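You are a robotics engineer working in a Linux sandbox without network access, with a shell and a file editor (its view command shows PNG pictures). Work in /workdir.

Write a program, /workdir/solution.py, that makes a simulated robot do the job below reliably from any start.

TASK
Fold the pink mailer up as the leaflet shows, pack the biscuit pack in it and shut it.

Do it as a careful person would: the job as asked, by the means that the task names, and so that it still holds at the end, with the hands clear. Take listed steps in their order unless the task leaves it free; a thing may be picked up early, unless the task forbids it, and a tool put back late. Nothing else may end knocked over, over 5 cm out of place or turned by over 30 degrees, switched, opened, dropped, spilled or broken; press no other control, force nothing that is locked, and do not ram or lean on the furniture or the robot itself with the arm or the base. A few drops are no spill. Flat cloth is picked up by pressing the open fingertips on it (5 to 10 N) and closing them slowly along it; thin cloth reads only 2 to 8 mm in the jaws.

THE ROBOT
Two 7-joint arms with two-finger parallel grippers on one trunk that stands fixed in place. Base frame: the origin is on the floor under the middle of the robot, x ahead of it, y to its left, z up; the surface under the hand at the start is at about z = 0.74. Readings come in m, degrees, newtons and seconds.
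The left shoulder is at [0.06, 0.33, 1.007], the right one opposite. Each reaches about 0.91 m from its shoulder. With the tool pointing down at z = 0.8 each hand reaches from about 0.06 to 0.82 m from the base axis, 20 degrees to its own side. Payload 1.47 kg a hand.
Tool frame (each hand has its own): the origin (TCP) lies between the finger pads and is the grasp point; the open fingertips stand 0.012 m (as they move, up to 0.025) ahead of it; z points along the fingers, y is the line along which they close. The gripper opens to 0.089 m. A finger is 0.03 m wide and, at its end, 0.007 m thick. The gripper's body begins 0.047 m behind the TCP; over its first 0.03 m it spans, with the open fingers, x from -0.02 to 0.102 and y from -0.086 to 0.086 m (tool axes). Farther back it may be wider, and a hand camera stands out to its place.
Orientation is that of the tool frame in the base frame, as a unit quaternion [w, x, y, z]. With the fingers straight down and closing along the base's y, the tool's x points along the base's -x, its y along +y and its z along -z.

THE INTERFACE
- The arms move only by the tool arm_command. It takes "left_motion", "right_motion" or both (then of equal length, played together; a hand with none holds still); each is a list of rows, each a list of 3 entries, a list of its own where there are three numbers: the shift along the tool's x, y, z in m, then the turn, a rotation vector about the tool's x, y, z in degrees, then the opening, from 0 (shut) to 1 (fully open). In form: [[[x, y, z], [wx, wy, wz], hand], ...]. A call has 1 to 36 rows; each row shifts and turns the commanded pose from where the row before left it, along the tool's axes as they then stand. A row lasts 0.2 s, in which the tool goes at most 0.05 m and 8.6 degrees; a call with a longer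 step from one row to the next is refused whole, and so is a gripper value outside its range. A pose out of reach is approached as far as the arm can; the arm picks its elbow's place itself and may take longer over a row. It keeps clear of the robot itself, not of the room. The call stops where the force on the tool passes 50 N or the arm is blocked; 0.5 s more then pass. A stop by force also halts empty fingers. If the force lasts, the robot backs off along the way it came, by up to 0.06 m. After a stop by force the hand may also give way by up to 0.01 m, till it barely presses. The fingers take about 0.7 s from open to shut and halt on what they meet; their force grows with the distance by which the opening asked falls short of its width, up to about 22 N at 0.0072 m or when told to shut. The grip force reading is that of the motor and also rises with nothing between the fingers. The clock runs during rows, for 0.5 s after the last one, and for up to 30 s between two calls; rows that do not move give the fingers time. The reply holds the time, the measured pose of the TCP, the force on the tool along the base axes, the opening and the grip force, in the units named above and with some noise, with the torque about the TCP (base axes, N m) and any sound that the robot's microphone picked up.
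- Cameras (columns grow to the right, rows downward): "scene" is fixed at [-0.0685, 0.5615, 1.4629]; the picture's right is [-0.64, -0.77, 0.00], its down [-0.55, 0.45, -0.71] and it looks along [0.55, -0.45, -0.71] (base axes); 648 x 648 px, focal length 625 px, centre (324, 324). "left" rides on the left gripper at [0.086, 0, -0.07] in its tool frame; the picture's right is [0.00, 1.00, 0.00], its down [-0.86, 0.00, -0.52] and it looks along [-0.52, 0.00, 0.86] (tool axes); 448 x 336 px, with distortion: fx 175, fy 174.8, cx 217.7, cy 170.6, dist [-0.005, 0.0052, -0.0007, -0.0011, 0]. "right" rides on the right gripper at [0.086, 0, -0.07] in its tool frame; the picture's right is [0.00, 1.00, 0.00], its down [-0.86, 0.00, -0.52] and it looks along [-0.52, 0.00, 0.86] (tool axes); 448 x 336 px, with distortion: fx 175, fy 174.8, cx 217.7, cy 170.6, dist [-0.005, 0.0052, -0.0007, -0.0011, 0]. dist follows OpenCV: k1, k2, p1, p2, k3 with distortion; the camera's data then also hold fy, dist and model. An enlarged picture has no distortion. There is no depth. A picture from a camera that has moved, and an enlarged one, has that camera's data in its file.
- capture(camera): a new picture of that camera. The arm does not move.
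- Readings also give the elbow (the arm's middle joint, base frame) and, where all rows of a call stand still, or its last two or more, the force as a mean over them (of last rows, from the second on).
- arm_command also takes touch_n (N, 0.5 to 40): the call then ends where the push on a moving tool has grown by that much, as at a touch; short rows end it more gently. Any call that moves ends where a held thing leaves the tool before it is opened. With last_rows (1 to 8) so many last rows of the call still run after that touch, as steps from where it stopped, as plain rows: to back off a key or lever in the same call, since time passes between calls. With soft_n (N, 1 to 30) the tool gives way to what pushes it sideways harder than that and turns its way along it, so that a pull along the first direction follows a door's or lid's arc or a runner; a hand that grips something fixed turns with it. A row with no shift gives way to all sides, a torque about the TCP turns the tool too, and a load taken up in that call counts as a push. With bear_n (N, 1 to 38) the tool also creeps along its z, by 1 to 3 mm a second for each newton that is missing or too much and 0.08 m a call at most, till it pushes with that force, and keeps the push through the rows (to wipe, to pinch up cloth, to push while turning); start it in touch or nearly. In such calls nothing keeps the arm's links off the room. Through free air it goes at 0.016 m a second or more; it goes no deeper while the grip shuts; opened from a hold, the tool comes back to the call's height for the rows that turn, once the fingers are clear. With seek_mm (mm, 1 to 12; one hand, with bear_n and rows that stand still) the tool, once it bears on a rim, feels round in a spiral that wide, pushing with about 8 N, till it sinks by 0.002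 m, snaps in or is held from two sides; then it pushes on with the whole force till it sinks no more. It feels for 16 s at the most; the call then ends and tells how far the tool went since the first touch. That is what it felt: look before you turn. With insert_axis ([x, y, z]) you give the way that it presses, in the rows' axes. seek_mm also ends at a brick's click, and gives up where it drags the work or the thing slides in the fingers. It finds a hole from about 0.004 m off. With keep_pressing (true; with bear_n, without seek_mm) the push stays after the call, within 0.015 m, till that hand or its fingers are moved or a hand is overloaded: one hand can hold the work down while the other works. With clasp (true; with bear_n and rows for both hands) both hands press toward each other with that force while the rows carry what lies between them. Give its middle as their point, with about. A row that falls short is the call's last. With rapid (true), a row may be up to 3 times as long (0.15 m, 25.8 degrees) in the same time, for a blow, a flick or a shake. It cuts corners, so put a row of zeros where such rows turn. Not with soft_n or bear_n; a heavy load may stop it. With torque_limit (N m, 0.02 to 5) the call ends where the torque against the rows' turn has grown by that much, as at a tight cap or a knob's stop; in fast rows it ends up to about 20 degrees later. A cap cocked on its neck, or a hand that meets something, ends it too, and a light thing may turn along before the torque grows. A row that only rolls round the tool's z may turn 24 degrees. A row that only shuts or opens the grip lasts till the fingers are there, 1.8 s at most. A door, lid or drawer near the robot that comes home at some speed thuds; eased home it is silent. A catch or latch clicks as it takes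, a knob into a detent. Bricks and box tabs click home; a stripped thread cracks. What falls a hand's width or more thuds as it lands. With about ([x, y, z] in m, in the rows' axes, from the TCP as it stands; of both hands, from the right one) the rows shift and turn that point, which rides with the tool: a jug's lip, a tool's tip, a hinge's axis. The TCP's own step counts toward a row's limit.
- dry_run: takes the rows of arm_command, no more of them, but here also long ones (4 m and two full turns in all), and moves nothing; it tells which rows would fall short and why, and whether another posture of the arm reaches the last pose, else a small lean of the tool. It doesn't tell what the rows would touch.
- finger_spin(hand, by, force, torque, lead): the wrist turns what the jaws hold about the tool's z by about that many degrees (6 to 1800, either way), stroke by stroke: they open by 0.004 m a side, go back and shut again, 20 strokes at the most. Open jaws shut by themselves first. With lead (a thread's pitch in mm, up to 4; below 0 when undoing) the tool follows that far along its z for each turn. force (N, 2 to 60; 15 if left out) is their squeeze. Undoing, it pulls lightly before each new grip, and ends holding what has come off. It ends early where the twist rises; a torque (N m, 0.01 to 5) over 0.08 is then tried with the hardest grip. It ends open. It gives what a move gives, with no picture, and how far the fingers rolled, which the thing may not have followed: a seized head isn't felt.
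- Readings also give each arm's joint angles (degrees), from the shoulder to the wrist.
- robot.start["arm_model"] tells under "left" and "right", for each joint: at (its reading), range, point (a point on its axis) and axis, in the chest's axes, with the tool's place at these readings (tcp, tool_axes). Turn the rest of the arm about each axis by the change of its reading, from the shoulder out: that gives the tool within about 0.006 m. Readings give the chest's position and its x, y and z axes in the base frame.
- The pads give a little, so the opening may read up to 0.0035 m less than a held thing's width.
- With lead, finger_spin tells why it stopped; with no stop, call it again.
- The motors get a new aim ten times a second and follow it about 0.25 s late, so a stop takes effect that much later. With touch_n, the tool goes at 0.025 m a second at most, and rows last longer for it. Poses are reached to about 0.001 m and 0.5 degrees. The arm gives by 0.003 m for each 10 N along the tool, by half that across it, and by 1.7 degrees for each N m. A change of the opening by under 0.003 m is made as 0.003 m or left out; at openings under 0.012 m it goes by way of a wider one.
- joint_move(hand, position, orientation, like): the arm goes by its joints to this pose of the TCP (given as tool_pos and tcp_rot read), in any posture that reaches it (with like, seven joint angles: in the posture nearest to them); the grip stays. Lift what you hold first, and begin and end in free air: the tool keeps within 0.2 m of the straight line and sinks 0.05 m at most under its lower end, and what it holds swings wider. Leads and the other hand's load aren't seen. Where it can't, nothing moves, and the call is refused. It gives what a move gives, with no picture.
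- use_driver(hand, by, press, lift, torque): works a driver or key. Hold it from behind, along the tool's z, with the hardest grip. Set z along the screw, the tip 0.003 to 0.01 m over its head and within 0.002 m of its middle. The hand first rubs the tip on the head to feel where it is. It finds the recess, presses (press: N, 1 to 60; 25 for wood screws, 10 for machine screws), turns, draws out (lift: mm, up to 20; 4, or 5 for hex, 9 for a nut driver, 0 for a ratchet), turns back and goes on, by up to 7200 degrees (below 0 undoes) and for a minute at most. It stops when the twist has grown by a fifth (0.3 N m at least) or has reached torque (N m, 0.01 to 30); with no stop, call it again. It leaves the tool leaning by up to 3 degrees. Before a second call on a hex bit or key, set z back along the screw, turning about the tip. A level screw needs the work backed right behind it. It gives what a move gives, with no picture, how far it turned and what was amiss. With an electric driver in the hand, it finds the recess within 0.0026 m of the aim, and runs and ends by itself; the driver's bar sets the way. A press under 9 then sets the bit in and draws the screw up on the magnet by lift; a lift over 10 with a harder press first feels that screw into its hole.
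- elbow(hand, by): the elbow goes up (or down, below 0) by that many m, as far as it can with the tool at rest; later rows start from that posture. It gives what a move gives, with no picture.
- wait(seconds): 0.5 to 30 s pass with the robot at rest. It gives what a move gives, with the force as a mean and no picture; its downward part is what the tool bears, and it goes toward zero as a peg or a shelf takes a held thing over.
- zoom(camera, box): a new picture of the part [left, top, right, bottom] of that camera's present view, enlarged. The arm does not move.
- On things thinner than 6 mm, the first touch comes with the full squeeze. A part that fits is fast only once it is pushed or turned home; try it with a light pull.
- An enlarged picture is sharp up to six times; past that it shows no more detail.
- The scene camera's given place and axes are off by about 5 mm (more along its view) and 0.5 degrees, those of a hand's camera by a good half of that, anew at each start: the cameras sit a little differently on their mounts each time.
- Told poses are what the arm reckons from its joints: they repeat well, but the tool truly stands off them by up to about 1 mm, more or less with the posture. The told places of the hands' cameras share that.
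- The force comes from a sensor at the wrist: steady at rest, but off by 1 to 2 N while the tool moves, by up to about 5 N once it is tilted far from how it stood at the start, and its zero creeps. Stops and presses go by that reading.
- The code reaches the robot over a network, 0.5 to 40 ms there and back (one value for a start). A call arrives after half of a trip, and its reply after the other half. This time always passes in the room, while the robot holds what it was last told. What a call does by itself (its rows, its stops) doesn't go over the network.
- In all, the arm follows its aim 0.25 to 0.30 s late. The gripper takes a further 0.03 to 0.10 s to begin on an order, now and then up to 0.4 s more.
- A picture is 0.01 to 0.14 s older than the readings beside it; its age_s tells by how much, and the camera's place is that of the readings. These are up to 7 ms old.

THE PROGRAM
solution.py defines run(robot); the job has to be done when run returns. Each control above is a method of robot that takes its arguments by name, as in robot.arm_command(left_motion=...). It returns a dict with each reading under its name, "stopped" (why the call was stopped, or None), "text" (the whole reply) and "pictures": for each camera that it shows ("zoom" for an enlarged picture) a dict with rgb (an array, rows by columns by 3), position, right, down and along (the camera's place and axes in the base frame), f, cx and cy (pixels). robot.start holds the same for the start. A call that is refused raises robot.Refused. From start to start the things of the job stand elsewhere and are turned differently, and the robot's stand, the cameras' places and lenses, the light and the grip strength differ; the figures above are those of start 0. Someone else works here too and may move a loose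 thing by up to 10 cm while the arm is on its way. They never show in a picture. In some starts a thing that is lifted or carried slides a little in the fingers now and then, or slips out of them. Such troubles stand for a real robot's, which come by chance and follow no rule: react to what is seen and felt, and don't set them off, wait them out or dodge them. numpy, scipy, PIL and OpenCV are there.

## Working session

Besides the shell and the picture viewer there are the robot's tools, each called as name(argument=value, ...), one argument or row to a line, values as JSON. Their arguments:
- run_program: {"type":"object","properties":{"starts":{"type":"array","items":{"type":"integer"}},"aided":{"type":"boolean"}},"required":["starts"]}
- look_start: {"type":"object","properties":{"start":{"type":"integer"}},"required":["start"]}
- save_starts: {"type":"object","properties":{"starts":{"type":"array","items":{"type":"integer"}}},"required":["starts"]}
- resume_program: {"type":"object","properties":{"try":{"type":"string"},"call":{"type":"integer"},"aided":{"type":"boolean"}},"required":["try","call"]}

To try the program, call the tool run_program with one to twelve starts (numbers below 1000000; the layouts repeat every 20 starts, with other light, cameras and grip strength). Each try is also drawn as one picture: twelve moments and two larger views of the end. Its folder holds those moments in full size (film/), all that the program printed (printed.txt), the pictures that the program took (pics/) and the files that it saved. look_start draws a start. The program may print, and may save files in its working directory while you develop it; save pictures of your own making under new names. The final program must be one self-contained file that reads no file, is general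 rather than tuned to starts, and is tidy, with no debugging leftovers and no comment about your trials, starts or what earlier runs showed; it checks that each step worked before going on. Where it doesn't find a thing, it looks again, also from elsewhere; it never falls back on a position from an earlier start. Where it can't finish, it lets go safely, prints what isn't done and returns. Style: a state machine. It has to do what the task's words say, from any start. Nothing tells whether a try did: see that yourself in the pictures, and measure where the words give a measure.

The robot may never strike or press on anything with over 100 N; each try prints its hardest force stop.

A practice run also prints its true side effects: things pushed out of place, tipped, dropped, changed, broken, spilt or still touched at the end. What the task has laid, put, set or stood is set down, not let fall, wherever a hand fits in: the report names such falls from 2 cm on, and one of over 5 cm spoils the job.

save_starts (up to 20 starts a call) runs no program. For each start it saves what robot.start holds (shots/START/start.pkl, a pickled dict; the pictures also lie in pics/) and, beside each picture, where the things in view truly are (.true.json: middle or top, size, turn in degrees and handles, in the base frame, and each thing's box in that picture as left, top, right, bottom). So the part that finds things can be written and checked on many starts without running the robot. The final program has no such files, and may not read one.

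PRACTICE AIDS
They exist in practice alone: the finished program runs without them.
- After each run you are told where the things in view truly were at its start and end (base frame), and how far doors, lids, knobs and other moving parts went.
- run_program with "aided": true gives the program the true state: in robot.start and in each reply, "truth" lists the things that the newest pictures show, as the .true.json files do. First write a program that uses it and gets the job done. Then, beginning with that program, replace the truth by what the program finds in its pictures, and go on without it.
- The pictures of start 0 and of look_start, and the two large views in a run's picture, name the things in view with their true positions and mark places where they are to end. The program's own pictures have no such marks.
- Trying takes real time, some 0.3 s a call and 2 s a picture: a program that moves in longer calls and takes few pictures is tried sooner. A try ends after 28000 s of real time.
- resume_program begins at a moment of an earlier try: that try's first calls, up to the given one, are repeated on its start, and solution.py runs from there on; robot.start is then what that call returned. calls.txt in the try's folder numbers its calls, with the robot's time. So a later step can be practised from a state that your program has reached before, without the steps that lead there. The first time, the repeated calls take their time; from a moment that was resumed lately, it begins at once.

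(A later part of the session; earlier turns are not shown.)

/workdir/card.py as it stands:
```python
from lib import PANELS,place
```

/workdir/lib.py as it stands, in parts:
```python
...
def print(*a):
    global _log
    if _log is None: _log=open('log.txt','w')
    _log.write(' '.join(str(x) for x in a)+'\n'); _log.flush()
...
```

```bash
cd /workdir && cat src/dev.py; cat runs/044_start0/log.txt; cat runs/044_start6/log.txt
```

```text
# ================================================================ dev
import pickle, builtins, traceback
np.set_printoptions(precision=1, suppress=True, linewidth=200)
_log = open('log.txt', 'w')
def print(*a):
    _log.write(' '.join(str(x) for x in a).replace('[ ', '[').replace('  ', ' ') + '\n'); _log.flush()
TN = {'front wall': 'front', 'back wall': 'back', 'lid': 'lid', 'tuck flap': 'tuck'}
for _s in SIDE:
    TN.update({f'{_s} front ear': f'{_s} front ear', f'{_s} back ear': f'{_s} back ear', f'{_s} lid wing': f'{_s} wing',
               f'{_s} outer wall': f'{_s} outer', f'{_s} wall top': f'{_s} top', f'{_s} inner wall': f'{_s} inner'})
def ab(n): return ''.join(w[0] for w in n.split()).upper()
class Spy:
    def __init__(s, robot):
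        s.r = robot; s.Refused = robot.Refused; s.start = dict(robot.start); s.n = 0; s.T = {}; s.ang = {}; s.clock = 0
        if 'arm_model' not in s.start:
            st = pickle.load(open('/workdir/shots/19/start.pkl', 'rb')); s.start['arm_model'] = st['arm_model']
        s.note(robot.start); s.last = robot.start
    def note(s, r):
        t = r.get('truth')
        if t:
            t = t['things'] if isinstance(t, dict) else t
            s.now = {x['name'].replace('pink mailer ', ''): x for x in t}; s.T.update(s.now)
            s.ang.update({TN[n]: x['now'] for n, x in s.now.items() if n in TN and 'now' in x})
        if 'clock' in r: s.clock = r['clock']; s.last = r
    def __getattr__(s, name):
        def call(**kw):
            r = getattr(s.r, name)(**kw); s.n += 1; s.note(r)
            if r.get('stopped'): print('  STOP', s.n, r['stopped'][:110])
            h = re.findall(r'^heard.*', r.get('text', ''), re.M)
            if h: print('  ', s.n, *h)
            if name == 'joint_move' and VERBOSE: print('  jm', kw['hand'][0], np.round(kw['like']).astype(int), np.round(np.array(r[kw['hand'] + '_joint angles']) - kw['like']).astype(int))
            if name == 'arm_command' and VERBOSE:
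                o = []
                for h in SIDE:
                    if h + '_motion' in kw:
                        f = np.array(r[h + '_contact_force']); q = np.array(r[h + '_joint angles'])
                        if np.linalg.norm(f) > 1.5 or abs(q[2]) > 25: o += [h[0], (JOB.mailer.axes.T @ f) if JOB.mailer else f, 'w%.1f' % (r[h + '_width'] * 1000)] + ([q.astype(int)] if abs(q[2]) > 25 else [])
                if o: print('  ', s.n, *o)
            if name in ('zoom', 'capture'):
                pic = r['pictures']['zoom' if name == 'zoom' else kw['camera']]
                m = JOB.mailer
                pickle.dump(dict(pic=pic, cam=kw['camera'], now=getattr(s, 'now', {}), T=dict(s.T), ang=dict(s.ang), state=STATE[0], tag=TAG[0], reading={k: v for k, v in s.last.items() if k.startswith(('left', 'right'))},
                                 belief=(m.origin.copy(), m.heading, dict(m.angles)) if m else None), open('v%03d.pkl' % s.n, 'wb'))
            return r
        return call
    def pose(s):
        m = s.T['pink mailer']; return m['centre'][0] * 1000, m['centre'][1] * 1000, (m['yaw'] + 90 + 180) % 360 - 180
STATE = [None]; TAG = [None]; VERBOSE = 1
def show(spy):
    m = spy.T.get('pink mailer')
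    return ('%.0f %.0f %.0f t%s ' % (*spy.pose(), m['tilt']) if m else '') + ' '.join('%s=%.0f' % (ab(n), a) for n, a in sorted(spy.ang.items()) if abs(a - SHOWN.get(n, 0)) > 1.5 and not SHOWN.update({n: a}))
SHOWN = {}
class TrueEyes(Eyes):
    def find_blank(s): return Mailer(*s.robot.pose())
    def calibrate(s, m, views): m.put(*s.robot.pose())
    def measure(s, m, hands, creases):
        TAG[0] = (s.robot.n, tuple(creases))
        for h in hands: s.view(h, m)
        TAG[0] = None
        m.put(*s.robot.pose()); m.angles.update(s.robot.ang); print('  look', s.robot.n, show(s.robot))
    def find_pack(s):
        s.view('right'); t = s.robot.T['biscuit pack']; print('  pack', t['centre'], t['yaw'])
        return np.array(t['centre']) * 1000, t['yaw']
def _wrap(name):
    f = getattr(Job, name)
    def g(self, *a):
        STATE[0] = (name, *a); print('==', name, *a, 'call', self.robot.n, 't=%.0f' % self.robot.clock)
        if self.mailer: pickle.dump(dict(state=STATE[0], mailer=vars(self.mailer), holding={h: (n, [tuple(x) for x in w]) for h, (n, w) in self.holding.items()}, goal={h: tuple(g) for h, g in self.arms.goal.items()}, n=self.robot.n, T=self.robot.T, ang=self.robot.ang, model=self.arms.model, eyes={k: v for k, v in vars(self.eyes).items() if k != 'robot'}), open('s%03d.pkl' % self.robot.n, 'wb'))
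        if STOP_AT and STOP_AT(STATE[0], self): raise SystemExit
        return f(self, *a)
    setattr(Job, name, g)
for _n in 'survey crease_back crease_front fold_front fold_back carry fold_ear square_back raise_side roll_side fold_wing fold_tuck pack shut press_lid'.split(): _wrap(_n)
STOP_AT = None; RESUME = None; TRUTH = True; HOOK = None
def run(robot):
    global JOB
    st = pickle.load(open(RESUME, 'rb')) if RESUME else None
    if st and 'left_tool_pos' not in robot.start: robot.start = {**robot.start, **robot.arm_command(left_motion=[[[0, 0, 0], [0, 0, 0], float(st['goal']['left'][2])]])}; st['n'] += 1
    spy = Spy(robot); JOB = job = Job(spy); state = ('survey',)
    if TRUTH: job.eyes = TrueEyes(spy)
    if st:
        job.mailer = Mailer(0, 0, 0); vars(job.mailer).update(st['mailer']); state = st['state']; spy.n = st['n']; spy.T = {**st['T'], **spy.T}; spy.ang = {**st['ang'], **spy.ang}
        job.holding = {h: (n, [Step(*x) for x in w]) for h, (n, w) in st['holding'].items()}; job.arms.goal = {h: Step(*g) for h, g in st['goal'].items()}
        job.arms.model = st['model']; vars(job.eyes).update(st['eyes'])
    try:
        if HOOK: state = HOOK(job) or state
        job.run(state)
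    except SystemExit: pass
    except Exception: print(traceback.format_exc())
    print('end t=%.0f' % spy.clock, show(spy))
== survey call 0 t=0
 jm l [-22 -21  0 132  0 69 118] [0 0 0 0 0 0 0]
 jm r [50 26  0 81  0 74 -90] [-3 0 4 0 -2 0 1]
 jm r [55 16 0 99 -1 56 56] [0 0 0 0 0 0 0]
 jm r [ 28 -18  0 127  0  72 -102] [1 0 -1 0 0 0 0]
 jm l [14 -10  0 126  0 64 134] [-1 0 0 0 0 0 0]
 jm l [15 -26  0 143  7 55 11] [0 0 0 0 0 0 0]
== crease_back call 12 t=21
 jm l [24 24  0 98  8 89 102] [-1 0 1 0 0 0 0]
  15 l [2.9 -0.6 22.6] w0.0
  16 l [2.9 0.6 23.6] w0.0
  17 l [-0.  0.8 26.8] w0.0
 jm r [68 15  0 113 -6 52 -8] [-3 0 4 0 -1 0 1]
 look 21 370 193 -10 t0 
  24 r [-7.3 -1.2 1.4] w46.3
  25 r [-8.9 -2.3 2. ] w46.8
  26 r [-7.1 -2.1 4.1] w46.8
Setback in "crease back": a hand fell short of its place
The right hand could not get clear: a hand fell short of its place
 jm l [-22 -21  0 132  0 69 118] [0 0 0 0 0 0 0]
== crease_back call 30 t=51
end t=51 370 193 -10 t0 B=9
== survey call 0 t=0
 jm l [-22 -21  0 132  0 69 118] [2 0 -1 0 -1 0 0]
 jm r [53 15  0 96  0 69 -96] [-3 0 4 0 -1 0 1]
 jm r [59  5  0 113  0 52 50] [1 0 -1 0 0 0 0]
 jm r [ 28 -18  0 126  0  72 -102] [2 0 -2 0 0 0 0]
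 jm l [20 -23  0 138  0 65 149] [0 0 0 0 0 0 0]
 jm l [25 -41  0 153  3 58 32] [0 0 0 0 0 0 0]
== crease_back call 12 t=23
 jm l [27 14  0 112 14 83 111] [-2 0 2 0 -1 0 0]
  15 l [0.7 -1.1 23.1] w0.0
 jm r [73  3  0 128 -7 48 -12] [-10  0 10  0 -1  0  0]
 look 19 301 161 -1 t0 
  24 r [-11.3 -1.9  3.7] w45.6
 STOP 25 stopped in row 3 (right hand): the held thing left the tool; the commanded pose is now the measured one
Setback in "crease back": a hand fell short of its place
 jm l [-22 -21  0 132  0 69 118] [0 0 0 0 0 0 0]
 jm r [ 28 -18  0 126  0  72 -102] [1 0 -1 0 0 0 0]
== crease_back call 34 t=61
end t=61 302 161 -1 t0 
```

```bash
cd /workdir && cat runs/044_start0/calls.txt | cut -c1-220; cat clr.py | head -80; cat lib.py | head -120
```

```text
1 1.8 s joint_move
2 3.2 s arm_command
3 5.5 s joint_move
4 6.8 s arm_command
5 6.9 s zoom
6 10.7 s joint_move
7 10.7 s zoom
8 14.8 s joint_move
9 17.2 s joint_move
10 17.3 s zoom
11 21.4 s joint_move
12 21.4 s zoom
13 24.2 s joint_move
14 26.0 s arm_command
15 27.8 s arm_command
16 29.2 s arm_command
17 30.6 s arm_command
18 33.5 s joint_move
19 34.7 s arm_command
20 34.8 s zoom
21 34.8 s zoom
22 36.6 s arm_command
23 37.8 s arm_command
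24 39.6 s arm_command
25 40.8 s arm_command
26 44.4 s arm_command
27 45.2 s arm_command
28 47.0 s arm_command
29 49.2 s arm_command
30 51.2 s joint_move
import numpy as np,cv2,pickle,builtins
from lib import *
from card import PANELS,place
print=builtins.print
from scipy.spatial import cKDTree
POSES=pickle.load(open('poses.pkl','rb'))
def boxpts(lo,hi,step=4):
    ax=[np.linspace(a,b,max(2,int((b-a)/step)+1)) for a,b in zip(lo,hi)]
    G=np.stack(np.meshgrid(*ax,indexing='ij'),-1).reshape(-1,3)
    return G[(np.isclose(G,lo)|np.isclose(G,hi)).any(1)]
def bar(a,b,hx,r):
    a,b=np.array(a,float),np.array(b,float); n=int(np.linalg.norm(b-a)/3)+2; o=[]
    for t in np.linspace(0,1,n):
        c=a+(b-a)*t
        for k in np.linspace(0,2*np.pi,8,endpoint=False):
            for x in np.linspace(-hx,hx,4): o.append([x,c[0]+r*np.cos(k),c[1]+r*np.sin(k)])
    return np.array(o)
from functools import lru_cache
@lru_cache(None)
def gripper(g):
    w=44.4*g; tz=tipz(g)*1000; P={}
    f=np.vstack([boxpts((-15,w,tz-40),(15,w+6.5,tz),2),boxpts((-8,w+6.5,tz-42),(8,w+13,tz-8),3)])
    j=(w+10,tz-46); k=(46+34*g,-41-24*g)
    kn=np.vstack([bar(j,(20,-66),14,6),bar(j,(j[0]+15+2*g,j[1]-15),8,6),bar((j[0]+15+2*g,j[1]-15),k,7,6),bar(k,(35,-70-10*g),7,6)])
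    m=np.array([1,-1,1])
    P['finger']=np.vstack([f,f*m]); P['knuckle']=np.vstack([kn,kn*m])
    b=[]
    for z in np.arange(-46,-151,-4):
        hx=23+(-46-z)*.135; hy=50-max(0,-90-z)*.12
        b.append(boxpts((-hx,-hy,z),(hx,hy,z+.01),4 if z==-46 else 5))
        if z!=-46: b[-1]=b[-1][(np.abs(b[-1][:,0])>hx-.1)|(np.abs(b[-1][:,1])>hy-.1)]
    b=np.vstack(b); P['body']=b[(np.abs(b[:,0])/(24+(-46-b[:,2])*.135))**6+(np.abs(b[:,1])/51)**6<1.55]
    P['box']=boxpts((-56,-16,-118),(-32,16,-80))
    P['cam']=np.vstack([boxpts((-12,-12,-12),(12,12,12))@rot(Y,-31).T+[93,0,-83],boxpts((0,-7,-4),(60,7,4))@rot(Y,-32).T+[36,0,-122]])
    P['ring']=np.vstack([[[38*np.cos(a),38*np.sin(a),z] for a in np.linspace(0,6.28,50) for z in range(-180,-149,5)],boxpts((-10,38,-172),(10,52,-152))])
    return P
class Sim(Job):
    def __init__(s,start=19):
        st=pickle.load(open(f'shots/{start}/start.pkl','rb')); s.model=st['arm_model']; s.chest=np.array(st['chest position'])
        x,y,h=POSES[start][:3]; s.c=np.array([x,y,.74]); s.M=rot(Z,np.degrees(h)); s.q={}
    def hand(s,h,wp,arm=True):
        p,R,g=wp[:3]; out={n:(q/1000@R.T+p-s.c)@s.M*1000 for n,q in gripper(round(g,2)).items()}
        caps=[]
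        if arm:
            q=ik(s,h,p,R); s.q[h]=q; m=s.model[h]; P,Q,pts=fk(m,q); pts=pts+s.chest
            err=np.linalg.norm(P+s.chest-p)*1000
            if err>1: print('  IK err',h,round(err,1))
            Rr=np.eye(3)
            for ax,a0,a in list(zip(m['axis'],m['at'],q))[:4]: Rr=Rr@rot(ax,a-a0)
            a5=Rr@np.array(m['axis'][4]); e2=pts[4]-a5*((pts[4]-pts[3])@a5)
            fl=p-R[:,2]*.18
            for a,b_,r in((pts[1],pts[3],60),(pts[3],e2,55),(e2,pts[4]+(e2-pts[4])*.45,52),(e2,pts[4],45),(pts[4],fl-R[:,2]*.05,42),(fl-R[:,2]*.03,fl-R[:,2]*.105,42)):
                caps.append((s.U(a),s.U(b_),r))
        return out,caps
def cardpts(ang,step=2.5):
    T=place(ang); out={}
    for n,(_,_,_,poly) in PANELS.items():
        poly=np.array(poly,np.float32); lo,hi=poly.min(0),poly.max(0)
        if n not in _cp:
            G=np.stack(np.meshgrid(*[np.linspace(a,b,int((b-a)/step)+2) for a,b in zip(lo,hi)]),-1).reshape(-1,2)
            _cp[n]=np.array([[*g,1.5] for g in G if cv2.pointPolygonTest(poly,(float(g[0]),float(g[1])),True)>-.1])
        out[n]=_cp[n]@T[n][0].T+T[n][1]
    return out
_cp={}
def segd(P,a,b):
    d=b-a; t=np.clip((P-a)@d/(d@d),0,1); return np.linalg.norm(P-a-t[:,None]*d,axis=1)
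def clear(s,ang,left=None,right=None,lim=15,arm=True,tag='',draw=None,skip=()):
    H={h:s.hand(h,wp,arm) for h,wp in(('left',left),('right',right)) if wp is not None}
    C=cardpts(ang); trees={n:cKDTree(p) for n,p in C.items()}; o=[]
    for h,(G,caps) in H.items():
        for n,p in G.items():
            if n!='finger' and p[:,2].min()<lim: o.append((p[:,2].min(),h[0]+'.'+n,'table'))
            if p[:,0].max()>300: o.append((320-(p[:,0]-p[:,2]*.3).max(),h[0]+'.'+n,'leaflet'))
            for c,t in trees.items():
                d=t.query(p,distance_upper_bound=lim+2)[0].min()-1.5
                if d<lim: o.append((d,h[0]+'.'+n,c))
        for k,(a,b,r) in enumerate(caps):
            for c,p in C.items(): o.append((segd(p,a,b).min()-r,h[0]+'.arm%d'%k,c))
            if k>1: o.append((min(a[2],b[2])-r,h[0]+'.arm%d'%k,'table'))
    if len(H)==2:
import numpy as np, cv2, time, json, re
from scipy.spatial.transform import Rotation as Rot
np.set_printoptions(precision=4, suppress=True, linewidth=200)
TZ=0.74
_log=None
def print(*a):
    global _log
    if _log is None: _log=open('log.txt','w')
    _log.write(' '.join(str(x) for x in a)+'\n'); _log.flush()
def tipz(g): return (24.55-55+np.sqrt(55**2-(44.4*g-9.5)**2))/1000
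def tcp(P,R,g,side,x=0,back=0,out=0):
    return P-R@np.array([x,side*(0.0444*g+out),tipz(g)-back])
def unit(v):
    v=np.asarray(v,float); return v/np.linalg.norm(v)
def rot(axis,deg):
    return Rot.from_rotvec(unit(axis)*np.radians(deg)).as_matrix()
X,Y,Z=np.eye(3)
DOWN=np.array([[-1.,0,0],[0,1,0],[0,0,-1]])
def quat2R(q): return Rot.from_quat([q[1],q[2],q[3],q[0]]).as_matrix()
def R2quat(R):
    q=Rot.from_matrix(R).as_quat(); return [float(q[3]),float(q[0]),float(q[1]),float(q[2])]
class Bot:
    def __init__(s,robot):
        s.r=robot; s.last=robot.start; s.n=0
        s.p={};s.R={};s.g={}
        for h in('left','right'):
            s.sync(h); s.g[h]=min(1,s.last[h+'_width']/0.0888)
            if s.g[h]<0.03: s.g[h]=0
        s.T={}; s.M=np.eye(3); s.model=robot.start.get('arm_model'); s.chest=np.array(robot.start['chest position'])
        s.note(robot.start)
    def note(s,r):
        if "left_tool_pos" in r: s.last=r
        if r.get('truth'):
            t=r['truth']; t=t['things'] if isinstance(t,dict) else t
            s.now={x['name'].replace('pink mailer ',''):x for x in t}
            s.T.update(s.now)
        return r
    def sync(s,h):
        s.p[h]=np.array(s.last[h+'_tool_pos']); s.R[h]=quat2R(s.last[h+'_tcp_rot'])
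    def pos(s,h): return np.array(s.last[h+'_tool_pos'])
    def F(s,h): return np.array(s.last[h+'_contact_force'])
    def plan(s,h,wps,v,w):
        p,R,g=s.p[h],s.R[h],s.g[h]; out=[]
        for wp in wps:
            P,Q,G=(list(wp)+[None]*3)[:3]
            P=p if P is None else np.asarray(P,float); Q=R if Q is None else Q; G=g if G is None else G
            rv=Rot.from_matrix(R.T@Q).as_rotvec()
            n=max(1,int(np.ceil(max(np.linalg.norm(P-p)/(v*.2),np.degrees(np.linalg.norm(rv))/(w*.2))-1e-6)))
            if len(wp)>3: n=max(n,wp[3])
            for k in range(1,n+1):
                out.append((p+(P-p)*k/n,R@Rot.from_rotvec(rv*k/n).as_matrix(),g+(G-g)*k/n))
            p,R,g=P,Q,G
        return out
    def play(s,tr,**kw):
        n=max(len(t) for t in tr.values())
        for h in tr: tr[h]=tr[h]+[tr[h][-1]]*(n-len(tr[h]))
        a=0; s.heard=''
        while a<n:
            args={}
            for h,t in tr.items():
                rows=[]
                for P,Q,G in t[a:a+36]:
                    rows.append([(s.R[h].T@(P-s.p[h])).tolist(),np.degrees(Rot.from_matrix(s.R[h].T@Q).as_rotvec()).tolist(),float(np.clip(G,0,1))])
                    s.p[h],s.R[h],s.g[h]=P,Q,G
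                args[h+'_motion']=rows
            r=s.note(s.r.arm_command(**args,**kw)); s.n+=1
            s.heard+=''.join(l for l in r['text'].split('\n') if l.startswith('heard'))
            for h in tr:
                if not r['stopped'] and np.linalg.norm(s.pos(h)-s.p[h])>.002+.0012*np.linalg.norm(s.F(h)):
                    print('SHORT',h,np.round((s.pos(h)-s.p[h])*1000),[l for l in r['text'].split('\n') if not l.startswith(('left','right','chest','clock'))]); s.sync(h)
            if r['stopped']:
                print('STOP',r['stopped'][:190])
                k=min(n-1,a+int(re.search(r'row (\d+)',r['stopped'])[1])-1)
                for h in tr: s.sync(h); s.g[h]=tr[h][k][2]
                if 'left the tool' not in r['stopped']: break
                return s.play({h:s.plan(h,[tr[h][k]+(2,)],.1,30)+tr[h][k+1:] for h in tr},**kw)
            a+=36
        return r
    def go(s,left=None,right=None,v=0.2,w=40,**kw):
        tr={h:s.plan(h,wps,v,w) for h,wps in(('left',left),('right',right)) if wps}
        return s.play(tr,**kw)
    def mv(s,h,*wps,**kw):
        return s.go(**{h:list(wps)},**kw)
    def st(s,tag=''):
        print(tag,'t=%.1f'%s.last['clock'],*[f"{h[0].upper()} e{np.round(s.M.T@(s.pos(h)-s.p[h])*1000,1)} F{np.round(s.M.T@s.F(h),1)} w{s.last[h+'_width']*1000:.0f}".replace('  ',' ') for h in('left','right')])
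    def ang(s,tag=''):
        ab=lambda n:''.join(w[0] for w in n.split()).upper()
        print(tag,' '.join(f"{ab(n)}={t['now']:.0f}" for n,t in sorted(s.now.items()) if 'now' in t and abs(t['now'])>0.6), s.moved())
    def moved(s):
        m=s.now.get('pink mailer')
        if not m: return ''
        k=(tuple(m['centre']),m['yaw'],m['tilt']); o=getattr(s,'k0',None); s.k0=k
        return '' if k==o else k
    def frame(s):
        m=s.T['pink mailer']; c=np.array(m['centre']); c[2]=TZ
        a=np.radians(m['yaw']+90)
        s.M=rot(Z,np.degrees(a)); return c,s.M
def project(pic,P):
    d=np.asarray(P,float)-pic['position']
    z=d@pic['along']
    return np.stack([pic['cx']+pic['f']*(d@pic['right'])/z,pic['cy']+pic['f']*(d@pic['down'])/z],-1)
def snap(b,name,P,half=0.2,cam='scene'):
    pic=b.r.start['pictures'].get(cam) if cam=='scene' and b.r.start['pictures'].get(cam) else None
    if pic is None:
        pic=b.note(b.r.capture(camera=cam))['pictures'][cam]
    c=project(pic,P); k=half*pic['f']/((np.asarray(P)-pic['position'])@pic['along'])
    H,W=pic['rgb'].shape[:2]; k=min(k,H/2)
    c=np.clip(c,k,[W-k,H-k])
    r=b.note(b.r.zoom(camera=cam,box=[int(c[0]-k),int(c[1]-k),int(c[0]+k),int(c[1]+k)]))
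    cv2.imwrite(name+'.png',r['pictures']['zoom']['rgb'][:,:,::-1])
    return r['pictures']['zoom']
def cs(t): return np.array([np.cos(np.radians(t)),np.sin(np.radians(t))])
def arc(L,d,t0,t1,n):
    return [((L-d)*cs(t)[0]+1.5*cs(t)[1],1.8-1.5*cs(t)[0]+(L-d)*cs(t)[1]) for t in np.linspace(t0,t1,n)]
STILL=(None,None,None,2)
from scipy.optimize import least_squares
def fk(m,q):
    R=np.eye(3); t=np.zeros(3); pts=[]
    for pt,ax,a0,a in zip(m['point'],m['axis'],m['at'],q):
        pts.append(R@pt+t)
```

View /workdir/runs/044_start0/film.png

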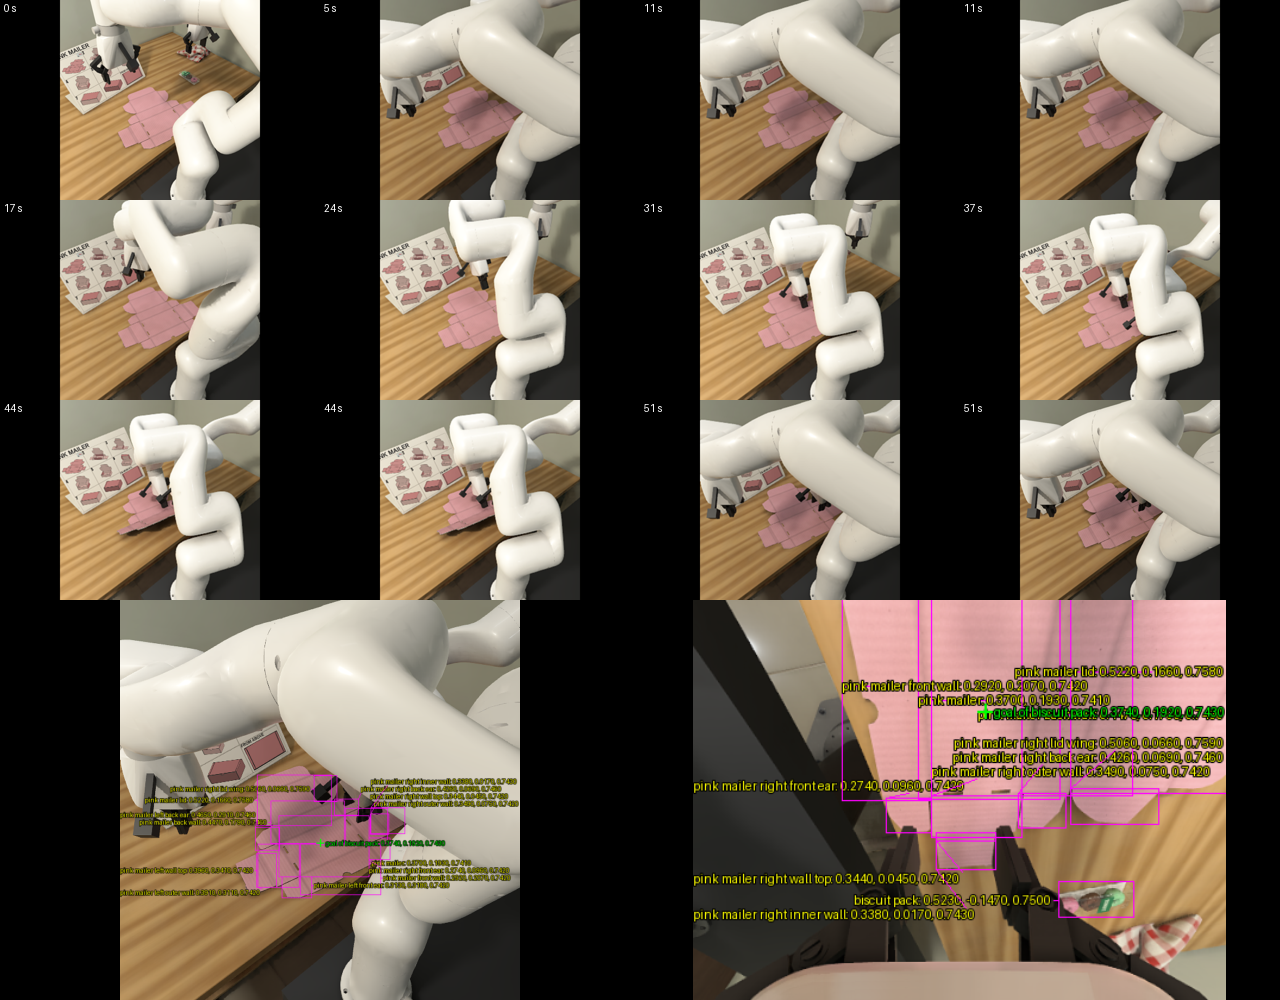

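```bash
cd /workdir && sed -n 80,140p clr.py; sed -n 120,260p lib.py; sed -n 1,90p steps.py; python -c "
import pickle
P=pickle.load(open('poses.pkl','rb'))
import numpy as np
for k,v in (P.items() if isinstance(P,dict) else enumerate(P)): print(k,np.round(v[:2],3),round(np.degrees(v[2])))
"
```

```text
    if len(H)==2:
        (A,ca),(B,cb)=H['left'],H['right']
        for n,p in A.items():
            t=cKDTree(p)
            for m,q in B.items(): o.append((t.query(q,distance_upper_bound=40)[0].min(),'l.'+n,'r.'+m))
        for k,(a,b,r) in enumerate(ca):
            for m,q in B.items(): o.append((segd(q,a,b).min()-r-10,'l.arm%d'%k,'r.'+m))
            for j,(c,d,r2) in enumerate(cb): o.append((segd(c+np.linspace(0,1,30)[:,None]*(d-c),a,b).min()-r-r2-10,'l.arm%d'%k,'r.arm%d'%j))
        for k,(a,b,r) in enumerate(cb):
            for m,q in A.items(): o.append((segd(q,a,b).min()-r-10,'l.'+m,'r.arm%d'%k))
    o=sorted(x for x in o if x[0]<lim and not any(k in x[1]+'/'+x[2] for k in skip))
    print(tag,' '.join(f'{a}/{b}={d:.0f}' for d,a,b in o),*([{h[0]:np.round(s.q[h]).astype(int).tolist() for h in H}] if arm else []))
    if draw is not None:
        ims=[]
        for V in (np.array([[1,0,0],[0,0,-1],[0,1,0]]),np.array([[0,-1,0],[0,0,-1],[1,0,0]]),np.array([[0,-1,0],[-1,0,0],[0,0,-1]])):
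            pts=[(p,(180,130,255)) for p in C.values()]+[(p,(255,120,60) if h=='left' else (60,200,60)) for h,(G,_) in H.items() for p in G.values()]
            P=np.vstack([p for p,_ in pts])@V.T; col=np.vstack([np.tile(c,(len(p),1)) for p,c in pts])
            im=np.full((400,520,3),255,np.uint8); cy=340 if V[1,2] else 230
            for i in np.argsort(-P[:,2]):
                x,y=int(260+P[i,0]),int(cy+P[i,1])
                if 0<=x<519 and 0<=y<399: im[y:y+2,x:x+2]=col[i]*np.clip(.75-P[i,2]/500,.3,1)
            for h,(_,caps) in H.items():
                for a,b,r in caps[2:]:
                    for e in(a,b): cv2.circle(im,(int(260+(V@e)[0]),int(cy+(V@e)[1])),r,(255,120,60) if h=='left' else (60,200,60))
            ims.append(im)
        draw.append(np.hstack(ims))
SIMS={}
def reach(h,fn,tag='',starts=range(20),**kw):
    Q=[];E=[]
    for k in starts:
        s=SIMS.setdefault(k,None) or Sim(k); SIMS[k]=s
        p,R=fn(s)[:2]; q=ik(s,h,p,R,**kw); P,Rr,_=fk(s.model[h],q)
        Q.append(q); E.append(max(np.linalg.norm(P+s.chest-p)*1000,np.degrees(Rot.from_matrix(Rr.T@R).magnitude())))
    Q=np.array(Q); E=np.array(E)
    print(tag,h[0],'err %.0f'%E.max(),[k for k,e in zip(starts,E) if e>1],' '.join('%d..%d'%(a,b) for a,b in zip(Q.min(0),Q.max(0))))
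        pts.append(R@pt+t)
        Q=rot(ax,a-a0); t=t+R@(np.array(pt)-Q@pt); R=R@Q
    return R@m['tcp']+t,R@np.array(m['tool_axes']).T,np.array(pts)
def ik(b,h,p,R,q7=None,swivel=0):
    m=b.model[h]; lim=np.array(m['range']); best=None
    d=np.asarray(p)-b.chest-m['point'][0]; sg=m['axis'][0][2]
    yaw=np.degrees(np.arctan2(d[1],d[0]))
    for w in ([-120,0,120] if q7 is None else [q7]):
        q0=np.array([sg*yaw,10,0,120,0,50,w],float)
        def res(q):
            P,Q,_=fk(m,q)
            return np.r_[(P+b.chest-p)*1000,Rot.from_matrix(Q.T@R).as_rotvec()*300,(q[2]-swivel)*0.01,np.maximum(0,lim[:,0]+25-q)*0.03,np.maximum(0,q-lim[:,1]+25)*0.03]
        r=least_squares(res,q0,bounds=(lim[:,0],lim[:,1]),max_nfev=40)
        if best is None or r.cost<best.cost: best=r
    return best.x
def jmove(b,h,p,R,**kw):
    q=ik(b,h,p,R,**kw)
    r=b.note(b.r.joint_move(hand=h,position=np.asarray(p).tolist(),orientation=R2quat(R),like=q.tolist()))
    b.p[h]=np.asarray(p,float); b.R[h]=R
    print('jmove',h,np.round(q),r[h+'_joint angles'],r['stopped'],np.round((b.pos(h)-p)*1000,1))
def press(b,h,F,lat=(0,0)):
    f0=b.F(h); want=np.array([lat[0],lat[1],F]); 
    for k in range(6):
        e=want-(b.F(h)-f0)
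        if k and abs(e[2])<1.5 and np.hypot(*e[:2])<1.2: break
        b.mv(h,(b.p[h]-e*np.array([0.0004,0.0004,0.00042]),None,None,2),STILL)
    print('press',k,np.round(b.F(h)-f0,1))
# ---------------- mailer-frame helpers (mm, degrees) ----------------
import pickle
def az(a): return np.array([np.cos(np.radians(a)),np.sin(np.radians(a)),0.])
class Job(Bot):
    def __init__(s,robot):
        super().__init__(robot)
        if s.model is None: s.model=pickle.load(open('/workdir/model.pkl','rb'))
        s.up={}
        if 'pink mailer' not in s.T: s.look()
        s.c,_=s.frame()
    def look(s):
        s.note(s.r.capture(camera='scene'))
    def refind(s):
        s.look(); s.c,_=s.frame()
    def W(s,u,v,z): return s.c+s.M@np.array([u,v,z])/1000
    def U(s,P): return s.M.T@(np.asarray(P)-s.c)*1000
    def aim(s,cam,lean=0,to=0): return s.M@rot(az(to+90),lean)@rot(Z,cam-180)@DOWN
    def at(s,P,R,g,finger=None,out=0,n=1):
        side=0 if finger is None else np.sign(R[:,1]@s.M@az(finger))
        return (tcp(s.W(*P),R,g,side,out=out/1000),R,g,n)
    def on(s,panel,P,R,gap=0,**ang):
        """shut fingertips touching a panel's face at flat point P (z=0 outer face, 3 inner)"""
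        Q,t=place(ang)[panel]; n=Q[:,2]*(1 if P[2] else -1); a=-R.T@s.M@n
        return s.at(Q@P+t+n*(max(abs(a[0])*14.5+abs(a[1])*6.5,abs(a[0])*8+abs(a[1])*13.5-a[2]*10)+gap),R,0)
    def f(s,h): return s.M.T@s.F(h)
    def hold(s,h,u,v,R,g,F,z=3,above=60):
        low=abs(R[2,0])*14+abs(R[2,1])*(44.4*g+5)
        s.mv(h,s.at((u,v,z+above),R,g),s.at((u,v,z+low+2),R,g),STILL)
        s.up[h]=s.p[h].copy(); f0=s.F(h)
        r=s.p[h]-s.chest-s.model[h]['point'][0]; r[2]=0; way=(0.27*unit(r)+0.5*Z)/1000
        s.mv(h,(s.p[h]-Z*0.002,),(s.p[h]-Z*0.002-way*F,None,None,3),STILL)
        for k in range(4):
            e=F*Z-(s.F(h)-f0)
            if abs(e[2])<0.12*F and np.hypot(*e[:2])<1.5: break
            s.mv(h,(s.p[h]-way*e[2]-0.0005*e*[1,1,0],None,None,2),STILL)
        print('hold',k,np.round(s.M.T@(s.F(h)-f0),1))
    def let(s,h,rise=60,v=0.2):
        for k in range(2):
            if not s.mv(h,(s.up[h]+Z*0.001,None,None,3),(s.up[h]+Z*rise/1000,),v=v)['stopped']: break
    def engage(s,h,edge,out,R,N,g=0.5,back=False):
        """pad of the outer finger against a card edge lying on the table; returns (depth, z)"""
        n=az(out); C=lambda e,z:s.at(np.array([*edge,0])+n*e+Z*z,R,g,out+180*back,6.5*back)
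        s.mv(h,C(8,40),C(8,2.5),STILL); f0=s.F(h); z=2.5
        for k in range(8):
            z-=1 if k else 2; s.mv(h,C(8,z),STILL); f=(s.F(h)-f0)[2]
            if f>0.6: break
        z+=f*0.4-0.2; d=N*0.8
        s.mv(h,C(0,z),C(-d,z)[:3]+(3,),STILL)
        for k in range(3):
            f=s.M.T@(s.F(h)-f0)@n
            if f>N*.88: break
            d+=min(3,(N-f)*.8); s.mv(h,C(-d,z),STILL)
        print('engage z %.1f d %.1f'%(z,d),np.round(s.f(h),1)); s.f0=f0
        return d,z
    def rep(s,h,tag=''):
        s.ang('%s F%s'%(tag,np.round(s.f(h),1)))
def _mirror(p,su,sv): return [(su*u,sv*v) for u,v in p]
def _panels():
    P={'base':(None,None,None,[(-52.5,-93.2),(52.5,-93.2),(52.5,93.2),(-52.5,93.2)])}
    notch=[(-105.2+11*np.sin(a),11*np.cos(a)) for a in np.linspace(0,np.pi,7)]
    P['front']=('base',(-52.5,0),Y,[(-52.5,-90),(-52.5,90),(-105.2,90)]+notch+[(-105.2,-90)])
    P['back']=('base',(52.5,0),-Y,[(52.5,-90),(105.6,-90),(105.6,90),(52.5,90)])
    P['lid']=('back',(105.6,0),-Y,[(105.6,-82),(207.2,-82),(207.2,82),(105.6,82)])
    corner=[(231+22*np.sin(a),55+22*np.cos(a)) for a in np.linspace(0,np.pi/2,5)]
    P['tuck']=('lid',(207.2,0),-Y,[(207.2,77)]+corner+_mirror(corner[::-1],1,-1)+[(207.2,-77)])
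    ear=[(55.5,90),(55.5,133),(59.5,137.4),(87,137.4),(101.3,112.6),(102.7,90)]
    wing=[(108,82),(109.2,89),(112.5,96.3),(118,103),(127.3,111),(150.5,125.2),(184.2,125.2),(199.6,82)]
    for s,n in((1,'L'),(-1,'R')):
        P['fear'+n]=('front',(0,90*s),s*X,_mirror(ear,-1,s))
        P['bear'+n]=('back',(0,90*s),s*X,_mirror(ear,1,s))
        P['wing'+n]=('lid',(0,82*s),s*X,_mirror(wing,1,s))
        P['outer'+n]=('base',(0,93.2*s),s*X,_mirror([(-53.7,93.2),(53.7,93.2),(53.7,146.4),(-53.7,146.4)],1,s))
        P['top'+n]=('outer'+n,(0,146.4*s),s*X,_mirror([(-49.7,146.4),(49.7,146.4),(49.7,153.1),(-49.7,153.1)],1,s))
        half=[(49.5,153.1),(46.5,202.5),(37,202.5),(37,205.8),(17,205.8),(17,202.5)]
        P['inner'+n]=('top'+n,(0,153.1*s),s*X,_mirror(half+_mirror(half[::-1],-1,1),1,s))
    return P
PANELS=_panels()
def place(ang):
    T={}
    for n,(par,pt,ax,poly) in PANELS.items():
        if par is None: T[n]=(np.eye(3),np.zeros(3)); continue
        R,t=T[par]; Q=rot(ax,ang.get(n,0)); p=np.array([*pt,1.5])
        T[n]=(R@Q,t+R@(p-Q@p))
    return T
def on(panel,P,**ang):
    R,t=place(ang)[panel]; return R@P+t
GIVE=np.array([.9,.9,.45])
def back_path(b,V):
    """(angle, waypoint) of the shut left fingers turning the back wall up"""
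    out=[]
    for t,s,lean in ((12,28,8),(22,26,10),(32,24,14),(42,21,18),(52,18,20),(62,15,20)):
        E=on('back',(253,V,0),back=t); c,n=cs(lean)
        out.append((t,b.at(E+13.5*np.array([c,0,-n])-s*np.array([n,0,c]),b.aim(90,lean,0),0)))
    for t,r,lean in ((72,186,22),(84,184,30),(96,175,38),(106,130,40),(114,80,40),(122,42,38),(134,42,32),(146,42,30),(160,42,30)):
        out.append((t,b.on('back',(52.5+r,V,0),b.aim(90,lean,0),back=t)))
    return out
def ear_path(b,name,R,wall,angles,r=36,z=10):
    su=-1 if name[0]=='f' else 1; sv=1 if name[-1]=='L' else -1; w='front' if su<0 else 'back'
    return [(t,b.on(name,(su*(52.5+z),sv*(90+r+max(0,30-t)*.16),0),R,**{w:wall,name:t})) for t in angles]
def side_angles(s,*a):
    n='L' if s>0 else 'R'
    return dict(zip(('outer'+n,'top'+n,'inner'+n),a))
def curl_path(b,s,d,u=-27):
    """the outer finger's pad takes a side up by its edge"""
    n='L' if s>0 else 'R'; out=[]; R=b.aim(180,7,90*s)
    for outer,top,inner,low,g in ((1,3,3,4,1),(3,7,7,4,1),(6,12,11,4,1),(12,17,14,4,1),(20,21,14,5,1),(30,23,14,7,.8),(40,24,14,10,.6),(52,25,14,13,.4),(65,26,14,14,.3),(78,30,14,13,.3),(91,38,14,12,.3),(91,48,14,10,.3)):
        A=side_angles(s,outer,top,inner); over=max(0,outer+top+inner-83)
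        P=on('inner'+n,(u,s*(205.8-low*(over>0)),0),**A)-Z*low*(over==0)-s*Y*d
        out.append((A,b.at(P,R,g,90*s)))
    return out
def roll_path(b,s,u=-27):
    """the inner finger turns a side over, the outer one backs its wall"""
    n='L' if s>0 else 'R'; out=[]; R=b.aim(180)
    for outer,top,inner,r in ((62,28,5,24),(78,30,5,24),(92,35,10,26),(92,55,15,30),(92,75,15,35),(92,90,15,39),(91,90,35,41),(91,90,50,42),(91,90,62,42),(91,90,72,38),(91,90,81,35)):
HAND={1:'left',-1:'right'}
def lift(b,h,R,hinge,out,L,z,d,N,T,ts,v=0.04):
    """friction lift of an edge that lies L from the hinge point, toward azimuth out"""
    wps=[]; n=az(out)
    for t in ts:
        c,s=cs(t); F=N*(-c*n-s*Z)+T*min(1,t/14)*(-s*n+c*Z)
        P=np.array([*hinge,z])+L*(c*n+s*Z)+F*[d/N,d/N,GIVE[2]]
        wps.append(b.at(P,R,.5,out))
    b.mv(h,*wps,STILL,v=v)
    return P
def page_turn(b,V=-60):
    R=b.aim(90,5,180)
    b.hold('left',72,V,b.aim(90,32,0),0,25)
    d,z=b.engage('right',(-105.2,V),180,R,9)
    P=lift(b,'right',R,(52.5,V),180,157.7,z,d,8,1.6,np.arange(2,54,3),v=.06); b.rep('right','up')
    P=lift(b,'right',R,(52.5,V),180,157.7,z,d*.8,8,1.6,(44,36,28,22),v=.1)
    b.mv('right',b.at(P-[22,0,0],R,.5,180),b.at((-125,V,70),R,.5,180)); 
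    b.let('left',40,v=0.05); b.ang('let')
def front_wall(b,V=-60):
    R=b.aim(90,5,180); RL=b.aim(90,28,0)
    b.hold('left',18,V,RL,0,28,above=45)
    d,z=b.engage('right',(-105.2,V),180,R,13)
    P=lift(b,'right',R,(-52.5,V),180,52.7,z,d,13,4.7,np.arange(3,47,3),v=.03); b.rep('right','lift')
    P=lift(b,'right',R,(-52.5,V),180,52.7,z,d*.8,13,2,(36,28,22),v=.06)
    b.mv('right',b.at((-115,V,P[2]),R,.5,180),b.at((-115,V,3),R,.5,180)); b.rep('right','rel')
    b.let('left',35,v=.08); b.hold('left',24,62,RL,0,28,above=40)
    def T(t,s=13):
        P=on('front',(-105.2,V,0),front=t)-s*Z if t<85 else on('front',(-105.2+s,V,0),front=t)
        c,n=cs(t); P=P+GIVE*4*np.array([n,0,c])
        P[2]=max(P[2],2)
        return b.at(P,R,.5,180)
    b.mv('right',*[T(t) for t in (15,22,30,40,50,60,75,90,105,120,135,145,155)],STILL,v=.06); b.rep('right','max'); b.r.wait(seconds=8)
    b.mv('right',*[T(t) for t in (140,120,100,80,60)],v=.06); b.rep('right','rest')
    b.mv('right',b.at((-75,V,90),R,.5,180))
    b.let('left',90); b.refind(); b.ang('front')
def back_wall(b,V=-35):
    path=[w for t,w in back_path(b,V)]; RH=b.aim(90,45,-90); p,R,g,_=path[0]; out=b.M@X*.008
    b.go(left=[b.at((120,V,150),R,0),(p+out+Z*.1,R,0)],right=[b.at((-30,-130,110),b.aim(90,25,-90),0),b.at((-8,-124,75),RH,0)])
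    b.hold('right',-8,-124,RH,0,28)
    b.mv('left',(p+out,R,0),path[0])
    for a,c in ((1,4),(4,7),(7,10),(10,13)):
        b.mv('left',*path[a:c],STILL,v=.12); b.rep('left',c)
    for t in (150,156,162):
        b.mv('left',b.on('back',(94.5,V,0),b.aim(90,30,0),back=t),STILL,v=.05); b.rep('left',t)
    b.r.wait(seconds=8)
    b.mv('left',*[b.on('back',(94.5,V,0),b.aim(90,l,0),back=t) for t,l in ((145,30),(130,34),(115,38),(100,42),(85,45))],b.at((110,V,50),b.aim(90,45,0),0),v=.06)
    b.refind(); b.ang('back')
    b.mv('left',b.at((150,V,90),b.aim(90,25,0),0),b.at((130,200,170),b.aim(90,10,90),0))
    b.let('right',90)
def carry(b,x,y,heading,V=-62):
    R=b.aim(270,12,-90)
    b.mv('right',b.at((-56,-190,150),b.aim(80),0),b.at((-56,-190,150),b.aim(0),.45),b.at((-56,-190,150),b.aim(280),.45),b.at((-56,V-20,100),R,.45),b.at((-56,V,20),R,.45),b.at((-52.5,V,20),R,0,n=4)); b.rep('right','pinch'); b.st()
    b.c=np.array([x,y,TZ]); b.M=rot(Z,heading)
    b.mv('right',b.at((-52.5,V,20),b.aim(270,12,-90),0),STILL,v=.1,w=15); b.refind(); b.rep('right','carried')
def ears(b,s,front=90):
    h=HAND[s]; n=h[0].upper(); b.refind(); back=b.T['back wall']['now']
    R=b.aim(180,48,112*s); path=[w for t,w in ear_path(b,'bear'+n,R,back,(-25,0,25,50,75,100,120,140,160,140,110,80,60),z=14)]
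    p=path[0][0]+b.M@[0,s*.045,.03]
    jmove(b,h,p+b.M@[0,s*.02,.08],R)
    b.mv(h,(p,R,0),path[0]); b.mv(h,*path[1:9],STILL,v=.08); b.r.wait(seconds=3); b.look(); b.rep(h,'bear')
    b.mv(h,*path[9:],(path[-1][0]+b.M@[0,s*.03,.07],),v=.1); b.look(); b.rep(h,'rest')
    R=b.aim(180); path=[w for t,w in ear_path(b,'fear'+n,R,front,(-25,0,25,50,75,100,120,140,160,140,110,80,60),z=12)]
    p=path[0][0]+b.M@[0,s*.01,.08]
    jmove(b,h,p,R)
    b.mv(h,path[0]); b.mv(h,*path[1:9],STILL,v=.08); b.r.wait(seconds=3); b.look(); b.rep(h,'fear')
    b.mv(h,*path[9:],(path[-1][0]+b.M@[0,s*.02,.08],),v=.1); b.look(); b.rep(h,'rest')
def side_up(b,s):
    h=HAND[s]; o=HAND[-s]; R=b.aim(180,7,90*s); b.refind(); rest=(b.p[o].copy(),b.R[o].copy())
    C=lambda e,z:b.at((-27,s*(205.8+e),z),R,1,90*s)
    up=(rest[0]+Z*.007,rest[1])
    b.mv(h,C(12,80)); b.go(**{h:[C(8,1.5),STILL],o:[up]}); f0=b.F(h); d=-1; b.look(); b.rep(h,'raised'); print(b.T[h+' inner wall']['centre'])
    for k in range(5):
        b.mv(h,C(-d,1.5)[:3]+(2,),STILL); f=s*(b.M.T@(b.F(h)-f0))[1]; print(d,f)
        if f>1.5: break
        d+=1.5
    d+=(4-f)*.55
    path=curl_path(b,s,d)
    b.go(**{h:[C(-d,1.5),path[0][1][:3]+(3,),STILL],o:[rest+(None,4)]}); b.look(); b.rep(h,'lowered')
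    for a,c in ((1,7),(7,12)):
        b.mv(h,*[w for _,w in path[a:c]],STILL,v=.06); b.look(); b.rep(h,list(path[c-1][0].values()))
    b.mv(h,*[w for _,w in path[10:6:-1]],b.at((-27,175*s,85),R,.3,90*s),b.at((-27,175*s,125),b.aim(180),.3,90*s),v=.1); b.look(); b.rep(h,'rest')
def side_roll(b,s):
    h=HAND[s]; R=b.aim(180); path=roll_path(b,s)
    b.mv(h,b.at((-27,178*s,125),R,.7,-90*s,3.25),b.at((-27,178*s,68),R,.7,-90*s,3.25))
    for a,c in ((0,3),(3,6),(6,7),(7,9),(9,10),(10,11)):
        b.mv(h,*[w for _,w in path[a:c]],STILL,v=.06); b.look(); b.rep(h,list(path[c-1][0].values()))
    for z in (21,14,10,6,2):
        r=b.mv(h,b.at((-27,89.8*s,z),R,0,n=4),STILL); b.look(); b.rep(h,z); print(b.heard,b.last[h+'_width'])
        if 'click' in b.heard: break
    b.mv(h,b.at((-27,89.8*s,18),R,0,n=2),b.at((-27,89.8*s,18),R,.3,n=3),b.at((-27,89.8*s,85),R,.3)); b.look(); b.rep(h,'off')
0 [0.37  0.193] -10
1 [0.406 0.167] 26
2 [0.346 0.139] -13
3 [0.411 0.172] -6
4 [0.387 0.172] -3
5 [0.34  0.161] 4
6 [0.301 0.161] -1
7 [0.351 0.074] 8
8 [0.312 0.044] -4
9 [0.309 0.113] 3
10 [0.344 0.099] 3
11 [0.359 0.109] 7
12 [0.32  0.181] -12
13 [0.332 0.211] -3
14 [0.334 0.113] 9
15 [0.359 0.136] -4
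16 [0.39  0.118] -11
17 [0.326 0.134] -11
18 [0.311 0.166] 12
19 [0.385 0.194] -4
```

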